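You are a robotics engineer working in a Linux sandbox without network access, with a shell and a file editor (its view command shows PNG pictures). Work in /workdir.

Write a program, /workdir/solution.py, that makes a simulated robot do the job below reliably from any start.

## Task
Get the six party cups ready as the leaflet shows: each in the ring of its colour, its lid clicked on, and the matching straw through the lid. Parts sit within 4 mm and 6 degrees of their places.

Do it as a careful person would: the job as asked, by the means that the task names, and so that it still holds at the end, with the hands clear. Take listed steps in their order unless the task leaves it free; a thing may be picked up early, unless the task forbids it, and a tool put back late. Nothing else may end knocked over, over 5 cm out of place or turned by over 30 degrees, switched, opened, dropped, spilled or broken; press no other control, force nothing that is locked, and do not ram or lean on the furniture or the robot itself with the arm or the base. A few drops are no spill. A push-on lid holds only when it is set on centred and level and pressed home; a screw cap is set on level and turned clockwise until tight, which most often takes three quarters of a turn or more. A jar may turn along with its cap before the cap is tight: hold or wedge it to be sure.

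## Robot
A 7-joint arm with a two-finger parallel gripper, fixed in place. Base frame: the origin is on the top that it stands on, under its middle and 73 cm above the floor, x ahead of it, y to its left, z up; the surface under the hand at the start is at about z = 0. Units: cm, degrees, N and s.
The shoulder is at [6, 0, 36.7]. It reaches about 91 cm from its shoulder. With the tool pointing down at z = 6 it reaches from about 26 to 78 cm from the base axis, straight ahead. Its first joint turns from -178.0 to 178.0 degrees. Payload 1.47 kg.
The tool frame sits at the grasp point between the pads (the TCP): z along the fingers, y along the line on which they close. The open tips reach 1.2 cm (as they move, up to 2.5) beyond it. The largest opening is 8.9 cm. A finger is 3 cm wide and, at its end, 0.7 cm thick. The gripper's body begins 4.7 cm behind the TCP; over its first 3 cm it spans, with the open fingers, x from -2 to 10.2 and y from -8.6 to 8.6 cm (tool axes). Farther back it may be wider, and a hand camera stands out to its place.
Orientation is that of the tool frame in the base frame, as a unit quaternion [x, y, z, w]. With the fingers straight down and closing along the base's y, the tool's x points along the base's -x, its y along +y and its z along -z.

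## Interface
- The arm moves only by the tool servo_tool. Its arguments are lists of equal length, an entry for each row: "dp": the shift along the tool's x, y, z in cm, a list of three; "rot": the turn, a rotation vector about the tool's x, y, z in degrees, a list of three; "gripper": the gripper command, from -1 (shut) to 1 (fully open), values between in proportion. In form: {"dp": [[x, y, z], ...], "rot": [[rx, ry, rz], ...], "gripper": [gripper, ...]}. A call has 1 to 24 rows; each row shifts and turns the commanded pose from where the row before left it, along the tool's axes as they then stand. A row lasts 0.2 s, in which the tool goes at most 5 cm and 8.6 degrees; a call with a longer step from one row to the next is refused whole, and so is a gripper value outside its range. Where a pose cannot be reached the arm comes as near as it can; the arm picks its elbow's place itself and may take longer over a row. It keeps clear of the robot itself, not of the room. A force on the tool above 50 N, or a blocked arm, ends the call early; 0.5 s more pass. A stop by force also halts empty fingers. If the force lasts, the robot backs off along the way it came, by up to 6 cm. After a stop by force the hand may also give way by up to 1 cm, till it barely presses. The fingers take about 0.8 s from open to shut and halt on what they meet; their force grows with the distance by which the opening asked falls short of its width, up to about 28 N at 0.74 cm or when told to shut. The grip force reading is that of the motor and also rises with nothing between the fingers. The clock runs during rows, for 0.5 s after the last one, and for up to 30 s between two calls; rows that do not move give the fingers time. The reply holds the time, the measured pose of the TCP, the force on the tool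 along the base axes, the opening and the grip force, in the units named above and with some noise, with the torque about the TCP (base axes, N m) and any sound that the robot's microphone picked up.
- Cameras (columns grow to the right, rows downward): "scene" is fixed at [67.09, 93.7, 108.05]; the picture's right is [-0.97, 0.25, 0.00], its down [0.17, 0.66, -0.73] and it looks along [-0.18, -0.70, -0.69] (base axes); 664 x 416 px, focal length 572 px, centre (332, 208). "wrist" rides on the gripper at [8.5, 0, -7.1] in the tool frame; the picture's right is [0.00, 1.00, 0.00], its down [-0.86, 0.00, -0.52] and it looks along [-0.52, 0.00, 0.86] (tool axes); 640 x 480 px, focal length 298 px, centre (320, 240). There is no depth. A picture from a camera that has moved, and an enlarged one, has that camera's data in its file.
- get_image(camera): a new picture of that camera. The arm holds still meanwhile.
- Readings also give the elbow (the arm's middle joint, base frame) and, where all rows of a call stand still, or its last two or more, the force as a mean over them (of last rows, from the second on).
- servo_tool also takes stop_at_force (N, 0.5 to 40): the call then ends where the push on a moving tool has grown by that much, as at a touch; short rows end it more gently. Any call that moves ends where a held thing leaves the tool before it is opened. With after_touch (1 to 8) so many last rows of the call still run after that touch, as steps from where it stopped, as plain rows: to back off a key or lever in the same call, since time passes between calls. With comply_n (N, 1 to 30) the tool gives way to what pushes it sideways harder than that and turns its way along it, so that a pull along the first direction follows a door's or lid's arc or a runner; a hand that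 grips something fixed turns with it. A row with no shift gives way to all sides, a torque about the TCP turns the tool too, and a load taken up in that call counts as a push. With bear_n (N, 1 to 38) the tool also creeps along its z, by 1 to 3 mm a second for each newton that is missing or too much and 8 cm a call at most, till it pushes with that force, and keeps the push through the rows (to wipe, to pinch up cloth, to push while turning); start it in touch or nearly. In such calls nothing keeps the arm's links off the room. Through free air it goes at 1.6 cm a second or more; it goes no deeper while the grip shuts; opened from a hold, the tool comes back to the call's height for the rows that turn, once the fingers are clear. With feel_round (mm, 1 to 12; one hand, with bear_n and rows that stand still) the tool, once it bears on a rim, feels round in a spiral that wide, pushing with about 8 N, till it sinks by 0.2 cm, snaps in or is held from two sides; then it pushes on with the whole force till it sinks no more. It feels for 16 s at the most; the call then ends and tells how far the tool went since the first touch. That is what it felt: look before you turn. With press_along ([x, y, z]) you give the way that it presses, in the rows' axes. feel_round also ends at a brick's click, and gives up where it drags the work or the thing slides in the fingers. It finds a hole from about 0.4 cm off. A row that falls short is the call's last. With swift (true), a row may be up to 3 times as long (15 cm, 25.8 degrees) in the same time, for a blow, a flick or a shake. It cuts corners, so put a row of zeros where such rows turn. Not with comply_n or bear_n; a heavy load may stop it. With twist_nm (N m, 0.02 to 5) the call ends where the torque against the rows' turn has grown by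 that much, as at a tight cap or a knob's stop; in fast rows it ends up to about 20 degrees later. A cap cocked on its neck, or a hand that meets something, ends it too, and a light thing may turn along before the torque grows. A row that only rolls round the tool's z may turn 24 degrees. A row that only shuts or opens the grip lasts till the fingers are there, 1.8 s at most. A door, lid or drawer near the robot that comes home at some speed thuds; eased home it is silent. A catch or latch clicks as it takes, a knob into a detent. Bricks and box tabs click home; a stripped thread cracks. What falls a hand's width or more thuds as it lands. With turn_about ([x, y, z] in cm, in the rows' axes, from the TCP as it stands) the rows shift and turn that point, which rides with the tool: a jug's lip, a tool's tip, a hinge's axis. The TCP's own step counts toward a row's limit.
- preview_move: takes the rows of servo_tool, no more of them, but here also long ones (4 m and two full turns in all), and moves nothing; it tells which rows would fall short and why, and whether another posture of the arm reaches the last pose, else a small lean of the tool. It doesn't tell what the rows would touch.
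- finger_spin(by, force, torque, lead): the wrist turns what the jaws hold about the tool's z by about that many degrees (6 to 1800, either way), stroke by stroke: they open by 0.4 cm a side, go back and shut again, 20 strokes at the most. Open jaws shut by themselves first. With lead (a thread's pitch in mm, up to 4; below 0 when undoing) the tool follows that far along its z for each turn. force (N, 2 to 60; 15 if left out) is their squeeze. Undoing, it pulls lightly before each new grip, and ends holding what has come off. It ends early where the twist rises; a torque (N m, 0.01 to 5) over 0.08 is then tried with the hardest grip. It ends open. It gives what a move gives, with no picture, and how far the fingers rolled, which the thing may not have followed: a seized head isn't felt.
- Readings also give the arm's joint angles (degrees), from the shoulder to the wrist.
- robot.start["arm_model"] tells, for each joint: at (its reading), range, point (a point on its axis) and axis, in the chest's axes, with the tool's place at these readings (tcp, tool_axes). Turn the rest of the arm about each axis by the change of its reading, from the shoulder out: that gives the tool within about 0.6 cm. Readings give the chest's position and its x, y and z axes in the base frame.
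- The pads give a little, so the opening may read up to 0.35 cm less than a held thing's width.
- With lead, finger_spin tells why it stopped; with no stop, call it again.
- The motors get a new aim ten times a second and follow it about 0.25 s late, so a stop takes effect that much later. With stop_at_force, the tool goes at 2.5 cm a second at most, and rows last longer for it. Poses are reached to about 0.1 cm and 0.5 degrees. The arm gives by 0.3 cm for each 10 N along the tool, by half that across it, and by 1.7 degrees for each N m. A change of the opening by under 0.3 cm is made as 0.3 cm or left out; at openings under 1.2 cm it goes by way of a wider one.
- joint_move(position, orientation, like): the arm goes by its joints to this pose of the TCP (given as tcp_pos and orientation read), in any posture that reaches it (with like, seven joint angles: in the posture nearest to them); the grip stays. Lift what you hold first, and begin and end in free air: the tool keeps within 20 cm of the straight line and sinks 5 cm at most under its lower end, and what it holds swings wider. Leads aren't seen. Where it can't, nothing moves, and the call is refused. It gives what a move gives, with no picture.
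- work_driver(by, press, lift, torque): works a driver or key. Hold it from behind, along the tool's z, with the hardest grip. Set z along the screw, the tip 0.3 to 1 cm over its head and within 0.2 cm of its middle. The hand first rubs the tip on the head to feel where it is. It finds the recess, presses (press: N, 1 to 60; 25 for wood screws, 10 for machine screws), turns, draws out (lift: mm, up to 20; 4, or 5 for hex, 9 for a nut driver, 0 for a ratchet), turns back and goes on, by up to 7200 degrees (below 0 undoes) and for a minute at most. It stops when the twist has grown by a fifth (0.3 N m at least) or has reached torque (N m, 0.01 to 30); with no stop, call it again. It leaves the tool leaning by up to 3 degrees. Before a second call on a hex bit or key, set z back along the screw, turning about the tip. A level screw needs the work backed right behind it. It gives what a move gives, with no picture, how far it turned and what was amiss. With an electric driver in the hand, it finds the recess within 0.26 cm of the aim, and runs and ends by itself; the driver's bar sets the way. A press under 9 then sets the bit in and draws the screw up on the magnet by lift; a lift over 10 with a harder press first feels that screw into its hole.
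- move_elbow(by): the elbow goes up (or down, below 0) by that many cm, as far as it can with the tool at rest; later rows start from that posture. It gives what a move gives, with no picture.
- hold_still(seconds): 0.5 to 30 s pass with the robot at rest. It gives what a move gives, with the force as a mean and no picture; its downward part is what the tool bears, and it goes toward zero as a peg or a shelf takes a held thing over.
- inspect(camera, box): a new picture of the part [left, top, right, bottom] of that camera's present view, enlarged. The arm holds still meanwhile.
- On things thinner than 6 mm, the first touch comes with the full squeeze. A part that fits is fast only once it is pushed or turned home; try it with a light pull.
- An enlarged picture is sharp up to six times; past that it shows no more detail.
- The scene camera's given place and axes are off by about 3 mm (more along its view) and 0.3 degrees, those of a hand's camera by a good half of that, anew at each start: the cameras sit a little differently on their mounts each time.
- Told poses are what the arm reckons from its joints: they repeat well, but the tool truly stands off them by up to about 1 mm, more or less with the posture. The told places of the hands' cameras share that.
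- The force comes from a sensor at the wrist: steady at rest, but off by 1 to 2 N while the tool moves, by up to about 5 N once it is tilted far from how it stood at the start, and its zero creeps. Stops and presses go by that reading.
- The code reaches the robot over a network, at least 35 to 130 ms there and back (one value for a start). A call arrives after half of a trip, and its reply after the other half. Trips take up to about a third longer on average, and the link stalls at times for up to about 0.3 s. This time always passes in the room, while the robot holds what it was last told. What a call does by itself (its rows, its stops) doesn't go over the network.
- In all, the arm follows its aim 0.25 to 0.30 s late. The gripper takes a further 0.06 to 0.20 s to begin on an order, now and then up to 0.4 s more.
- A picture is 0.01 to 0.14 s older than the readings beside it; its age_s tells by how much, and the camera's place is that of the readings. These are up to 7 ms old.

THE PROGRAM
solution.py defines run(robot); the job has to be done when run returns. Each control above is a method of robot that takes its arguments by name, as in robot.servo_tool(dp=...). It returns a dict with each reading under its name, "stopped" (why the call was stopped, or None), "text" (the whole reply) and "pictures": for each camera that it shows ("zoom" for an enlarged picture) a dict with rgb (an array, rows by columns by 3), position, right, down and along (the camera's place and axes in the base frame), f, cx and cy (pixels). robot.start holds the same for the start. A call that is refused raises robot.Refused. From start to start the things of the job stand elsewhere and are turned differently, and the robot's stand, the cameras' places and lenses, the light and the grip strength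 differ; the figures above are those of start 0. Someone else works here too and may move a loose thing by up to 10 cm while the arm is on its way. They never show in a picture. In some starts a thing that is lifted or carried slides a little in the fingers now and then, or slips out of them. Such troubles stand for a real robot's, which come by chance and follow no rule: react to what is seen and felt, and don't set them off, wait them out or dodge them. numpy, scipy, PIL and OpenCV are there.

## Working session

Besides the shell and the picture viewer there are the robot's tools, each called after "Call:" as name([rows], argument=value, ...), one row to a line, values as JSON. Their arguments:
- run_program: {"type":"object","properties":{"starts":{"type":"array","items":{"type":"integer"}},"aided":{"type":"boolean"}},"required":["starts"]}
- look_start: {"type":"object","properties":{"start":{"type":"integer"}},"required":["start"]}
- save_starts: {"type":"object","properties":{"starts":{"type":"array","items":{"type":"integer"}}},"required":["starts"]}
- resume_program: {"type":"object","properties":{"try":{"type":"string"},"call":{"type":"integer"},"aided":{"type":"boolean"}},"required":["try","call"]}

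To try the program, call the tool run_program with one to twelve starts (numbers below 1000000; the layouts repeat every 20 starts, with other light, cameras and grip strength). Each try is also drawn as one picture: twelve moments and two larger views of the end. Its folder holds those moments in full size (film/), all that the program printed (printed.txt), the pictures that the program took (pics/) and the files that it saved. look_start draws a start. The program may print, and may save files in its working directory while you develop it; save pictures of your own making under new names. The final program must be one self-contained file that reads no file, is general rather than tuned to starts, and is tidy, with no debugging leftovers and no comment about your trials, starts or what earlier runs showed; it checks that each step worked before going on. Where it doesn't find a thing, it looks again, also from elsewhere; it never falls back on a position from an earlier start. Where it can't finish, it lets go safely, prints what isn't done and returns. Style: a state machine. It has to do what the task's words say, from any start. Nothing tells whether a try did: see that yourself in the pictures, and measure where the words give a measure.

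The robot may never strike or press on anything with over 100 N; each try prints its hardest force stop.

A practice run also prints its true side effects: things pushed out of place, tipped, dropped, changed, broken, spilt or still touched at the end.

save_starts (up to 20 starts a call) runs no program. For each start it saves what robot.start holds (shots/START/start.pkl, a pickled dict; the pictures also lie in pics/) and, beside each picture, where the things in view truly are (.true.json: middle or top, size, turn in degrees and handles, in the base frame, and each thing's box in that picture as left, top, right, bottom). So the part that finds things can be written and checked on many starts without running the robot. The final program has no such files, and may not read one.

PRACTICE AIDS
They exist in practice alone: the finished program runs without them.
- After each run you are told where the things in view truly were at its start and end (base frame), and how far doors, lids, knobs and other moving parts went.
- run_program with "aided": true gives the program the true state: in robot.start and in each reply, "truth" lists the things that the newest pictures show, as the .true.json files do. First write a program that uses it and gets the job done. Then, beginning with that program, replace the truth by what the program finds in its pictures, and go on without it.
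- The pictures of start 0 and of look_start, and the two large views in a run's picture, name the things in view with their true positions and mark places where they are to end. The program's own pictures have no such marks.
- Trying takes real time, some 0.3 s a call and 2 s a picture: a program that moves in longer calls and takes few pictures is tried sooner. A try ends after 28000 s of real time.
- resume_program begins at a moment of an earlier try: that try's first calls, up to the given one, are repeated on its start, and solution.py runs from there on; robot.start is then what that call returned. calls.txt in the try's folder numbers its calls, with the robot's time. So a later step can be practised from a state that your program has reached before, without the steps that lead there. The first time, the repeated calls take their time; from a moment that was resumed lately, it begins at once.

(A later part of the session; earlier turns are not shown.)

Call:
run_program(starts=[232,233,236,237], aided=true)

```text
start 232: the program ran to its end; ended at 2345 s after 1553 calls; force stops 0; side effects: none; picture: runs/032_start232/film.png
truly, at the start (base frame, cm): cup carrier middle [44.3, 1.6, 2.9], turned -139.0 degrees; party cup middle [52.5, 29.4, 4.9], turned -42.0 degrees; party straw middle [34.4, -27.8, 8.1], turned -135.0 degrees; party cup middle [73.2, 12.6, 4.9], turned -129.0 degrees; party straw middle [25.1, -37.1, 8.1], turned -135.0 degrees; party cup middle [63.4, 26.6, 4.9], turned -5.0 degrees; party straw middle [40.7, -21.6, 8.1], turned -135.0 degrees; party cup middle [59.2, 36.5, 4.9], turned -130.0 degrees; party straw middle [28.2, -34.0, 8.1], turned -135.0 degrees; party cup middle [55.8, 18.4, 4.9], turned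 39.0 degrees; party straw middle [37.5, -24.7, 8.1], turned -135.0 degrees; party cup middle [82.7, 21.0, 4.9], turned -20.0 degrees; party straw middle [31.3, -30.9, 8.1], turned -135.0 degrees; cup lid middle [24.0, -7.2, 1.7], turned -135.0 degrees; cup lid middle [17.3, -13.8, 1.7], turned -135.0 degrees; cup lid middle [10.7, -20.4, 1.7], turned -135.0 degrees
truly, at the end (base frame, cm): cup carrier middle [44.3, 1.6, 2.9], turned -139.0 degrees; party cup middle [53.1, 3.9, 6.5], turned -71.0 degrees; party straw middle [53.1, 3.9, 10.1], turned 27.0 degrees; party cup middle [47.0, -1.6, 6.5], turned 114.0 degrees; party straw middle [46.9, -1.6, 10.1], turned -40.0 degrees; party cup middle [41.0, -7.0, 6.5], turned -42.0 degrees; party straw middle [41.0, -7.0, 10.1], turned 146.0 degrees; party cup middle [47.7, 10.2, 6.5], turned -165.0 degrees; party straw middle [47.7, 10.2, 10.1], turned -44.0 degrees; party cup middle [41.5, 4.8, 6.5], turned 23.0 degrees; party straw middle [41.6, 4.7, 10.1], turned -83.0 degrees; party cup middle [35.3, -0.6, 6.5], turned -121.0 degrees; party straw middle [35.3, -0.6, 10.1], turned -143.0 degrees; cup lid middle [41.0, -7.0, 11.1], turned -120.0 degrees; cup lid middle [35.3, -0.6, 11.1], turned -99.0 degrees; cup lid middle [41.5, 4.8, 11.1], turned 34.0 degrees
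All six cups are ready.

start 233: the program ran to its end; ended at 2298 s after 1433 calls; force stops 0; side effects: none; picture: runs/032_start233/film.png
truly, at the start (base frame, cm): cup carrier middle [33.1, 12.4, 2.9], turned -91.0 degrees; party cup middle [17.9, 51.7, 4.9], turned 62.0 degrees; party straw middle [39.8, -16.8, 8.1], turned -94.0 degrees; party cup middle [24.7, 43.2, 4.9], turned -8.0 degrees; party straw middle [38.8, -29.9, 8.1], turned -94.0 degrees; party cup middle [31.5, 34.2, 4.9], turned -162.0 degrees; party straw middle [40.5, -8.0, 8.1], turned -94.0 degrees; party cup middle [18.4, 32.2, 4.9], turned 58.0 degrees; party straw middle [39.1, -25.5, 8.1], turned -94.0 degrees; party cup middle [41.4, 56.1, 4.9], turned -117.0 degrees; party straw middle [40.1, -12.4, 8.1], turned -94.0 degrees; party cup middle [38.8, 43.2, 4.9], turned 16.0 degrees; party straw middle [39.5, -21.1, 8.1], turned -94.0 degrees; cup lid middle [18.4, -7.9, 1.7], turned -94.0 degrees; cup lid middle [17.7, -17.3, 1.7], turned -94.0 degrees; cup lid middle [17.0, -26.6, 1.7], turned -94.0 degrees
truly, at the end (base frame, cm): cup carrier middle [33.1, 12.4, 2.9], turned -91.0 degrees; party cup middle [37.2, 20.7, 6.5], turned 43.0 degrees; party straw middle [37.3, 20.6, 10.1], turned -11.0 degrees; party cup middle [37.3, 12.4, 6.5], turned -12.0 degrees; party straw middle [37.2, 12.4, 10.1], turned 37.0 degrees; party cup middle [37.1, 4.2, 6.5], turned 152.0 degrees; party straw middle [37.1, 4.3, 10.1], turned 76.0 degrees; party cup middle [28.9, 20.6, 6.5], turned 36.0 degrees; party straw middle [28.9, 20.6, 10.1], turned 72.0 degrees; party cup middle [28.8, 12.5, 6.5], turned 149.0 degrees; party straw middle [28.9, 12.6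, 10.1], turned -8.0 degrees; party cup middle [28.8, 4.3, 6.5], turned -22.0 degrees; party straw middle [28.8, 4.3, 10.1], turned -87.0 degrees; cup lid middle [37.1, 4.2, 11.1], turned -7.0 degrees; cup lid middle [37.2, 20.7, 11.1], turned -20.0 degrees; cup lid middle [28.8, 4.3, 11.1], turned 20.0 degrees
All six cups are ready.

start 236: the program ran to its end; ended at 1761 s after 1107 calls; force stops 0; side effects: none; picture: runs/032_start236/film.png
truly, at the start (base frame, cm): cup carrier middle [35.2, -10.4, 2.9], turned -139.0 degrees; party cup middle [43.6, 15.1, 4.9], turned 33.0 degrees; party straw middle [23.8, -38.4, 8.1], turned -135.0 degrees; party cup middle [55.8, 24.2, 4.9], turned 80.0 degrees; party straw middle [14.5, -47.7, 8.1], turned -135.0 degrees; party cup middle [66.3, 14.0, 4.9], turned 169.0 degrees; party straw middle [30.1, -32.2, 8.1], turned -135.0 degrees; party cup middle [53.1, 2.1, 4.9], turned -149.0 degrees; party straw middle [17.6, -44.6, 8.1], turned -135.0 degrees; party cup middle [64.7, 0.0, 4.9], turned -77.0 degrees; party straw middle [26.9, -35.3, 8.1], turned -135.0 degrees; party cup middle [73.4, 9.0, 4.9], turned 42.0 degrees; party straw middle [20.7, -41.5, 8.1], turned -135.0 degrees; cup lid middle [13.4, -17.8, 1.7], turned -135.0 degrees; cup lid middle [6.7, -24.4, 1.7], turned -135.0 degrees; cup lid middle [0.1, -31.0, 1.7], turned -135.0 degrees
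truly, at the end (base frame, cm): cup carrier middle [35.2, -10.4, 2.9], turned -139.0 degrees; party cup middle [44.1, -8.2, 6.5], turned 19.0 degrees; party straw middle [44.0, -8.2, 10.1], turned -154.0 degrees; party cup middle [37.9, -13.6, 6.5], turned 57.0 degrees; party straw middle [38.0, -13.5, 10.1], turned -90.0 degrees; party cup middle [31.8, -19.0, 6.5], turned 129.0 degrees; party straw middle [37.2, -23.1, 0.4], turned -45.0 degrees; party cup middle [38.7, -1.8, 6.5], turned -147.0 degrees; party straw middle [38.7, -1.8, 10.1], turned -95.0 degrees; party cup middle [32.6, -7.3, 6.5], turned -74.0 degrees; party straw middle [32.7, -7.2, 10.1], turned 108.0 degrees; party cup middle [26.2, -12.7, 6.5], turned -87.0 degrees; party straw middle [26.2, -12.6, 10.1], turned -114.0 degrees; cup lid middle [37.9, -13.6, 11.1], turned -84.0 degrees; cup lid middle [26.2, -12.7, 11.1], turned -23.0 degrees; cup lid middle [32.6, -7.3, 11.1], turned -18.0 degrees
Not done: yellow straw.

start 237: the program ran to its end; ended at 1861 s after 1158 calls; force stops 1, the hardest at 60 N; side effects: none; picture: runs/032_start237/film.png
truly, at the start (base frame, cm): cup carrier middle [46.3, 0.1, 2.9], turned 126.0 degrees; party cup middle [64.6, 11.8, 4.9], turned 60.0 degrees; party straw middle [34.4, -28.1, 8.1], turned -136.0 degrees; party cup middle [72.1, 39.6, 4.6], turned -6.0 degrees; party straw middle [24.9, -37.3, 8.1], turned -136.0 degrees; party cup middle [55.1, 29.2, 4.9], turned 168.0 degrees; party straw middle [40.8, -22.0, 8.1], turned -136.0 degrees; party cup middle [56.2, 16.6, 4.9], turned 156.0 degrees; party straw middle [28.1, -34.2, 8.1], turned -136.0 degrees; party cup middle [81.4, 20.0, 4.9], turned 116.0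 degrees; party straw middle [37.6, -25.1, 8.1], turned -136.0 degrees; party cup middle [71.6, 16.4, 4.9], turned 49.0 degrees; party straw middle [31.3, -31.2, 8.1], turned -136.0 degrees; cup lid middle [24.4, -7.3, 1.7], turned -136.0 degrees; cup lid middle [17.6, -13.8, 1.7], turned -136.0 degrees; cup lid middle [10.8, -20.3, 1.7], turned -136.0 degrees
truly, at the end (base frame, cm): cup carrier middle [46.4, 0.0, 2.9], turned 126.0 degrees; party cup middle [47.9, -9.2, 6.5], turned 25.0 degrees; party straw middle [47.8, -9.3, 10.1], turned 78.0 degrees; party cup middle [43.0, -2.4, 6.5], turned 58.0 degrees; party straw middle [42.9, -2.4, 10.1], turned -120.0 degrees; party cup middle [38.2, 4.1, 6.5], turned 146.0 degrees; party straw middle [38.1, 4.1, 10.1], turned 163.0 degrees; party cup middle [54.7, -4.3, 6.5], turned 123.0 degrees; party straw middle [28.1, -34.0, 8.1], turned -138.0 degrees; party cup middle [49.6, 2.5, 6.5], turned 180.0 degrees; party straw middle [49.6, 2.6, 10.1], turned -124.0 degrees; party cup middle [45.0, 9.0, 6.5], turned 158.0 degrees; party straw middle [45.0, 9.0, 10.1], turned 179.0 degrees; cup lid middle [38.2, 4.1, 11.1], turned -156.0 degrees; cup lid middle [47.9, -9.2, 11.1], turned -130.0 degrees; cup lid middle [45.0, 9.0, 11.1], turned -166.0 degrees
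Not done: green lid, green straw.
```

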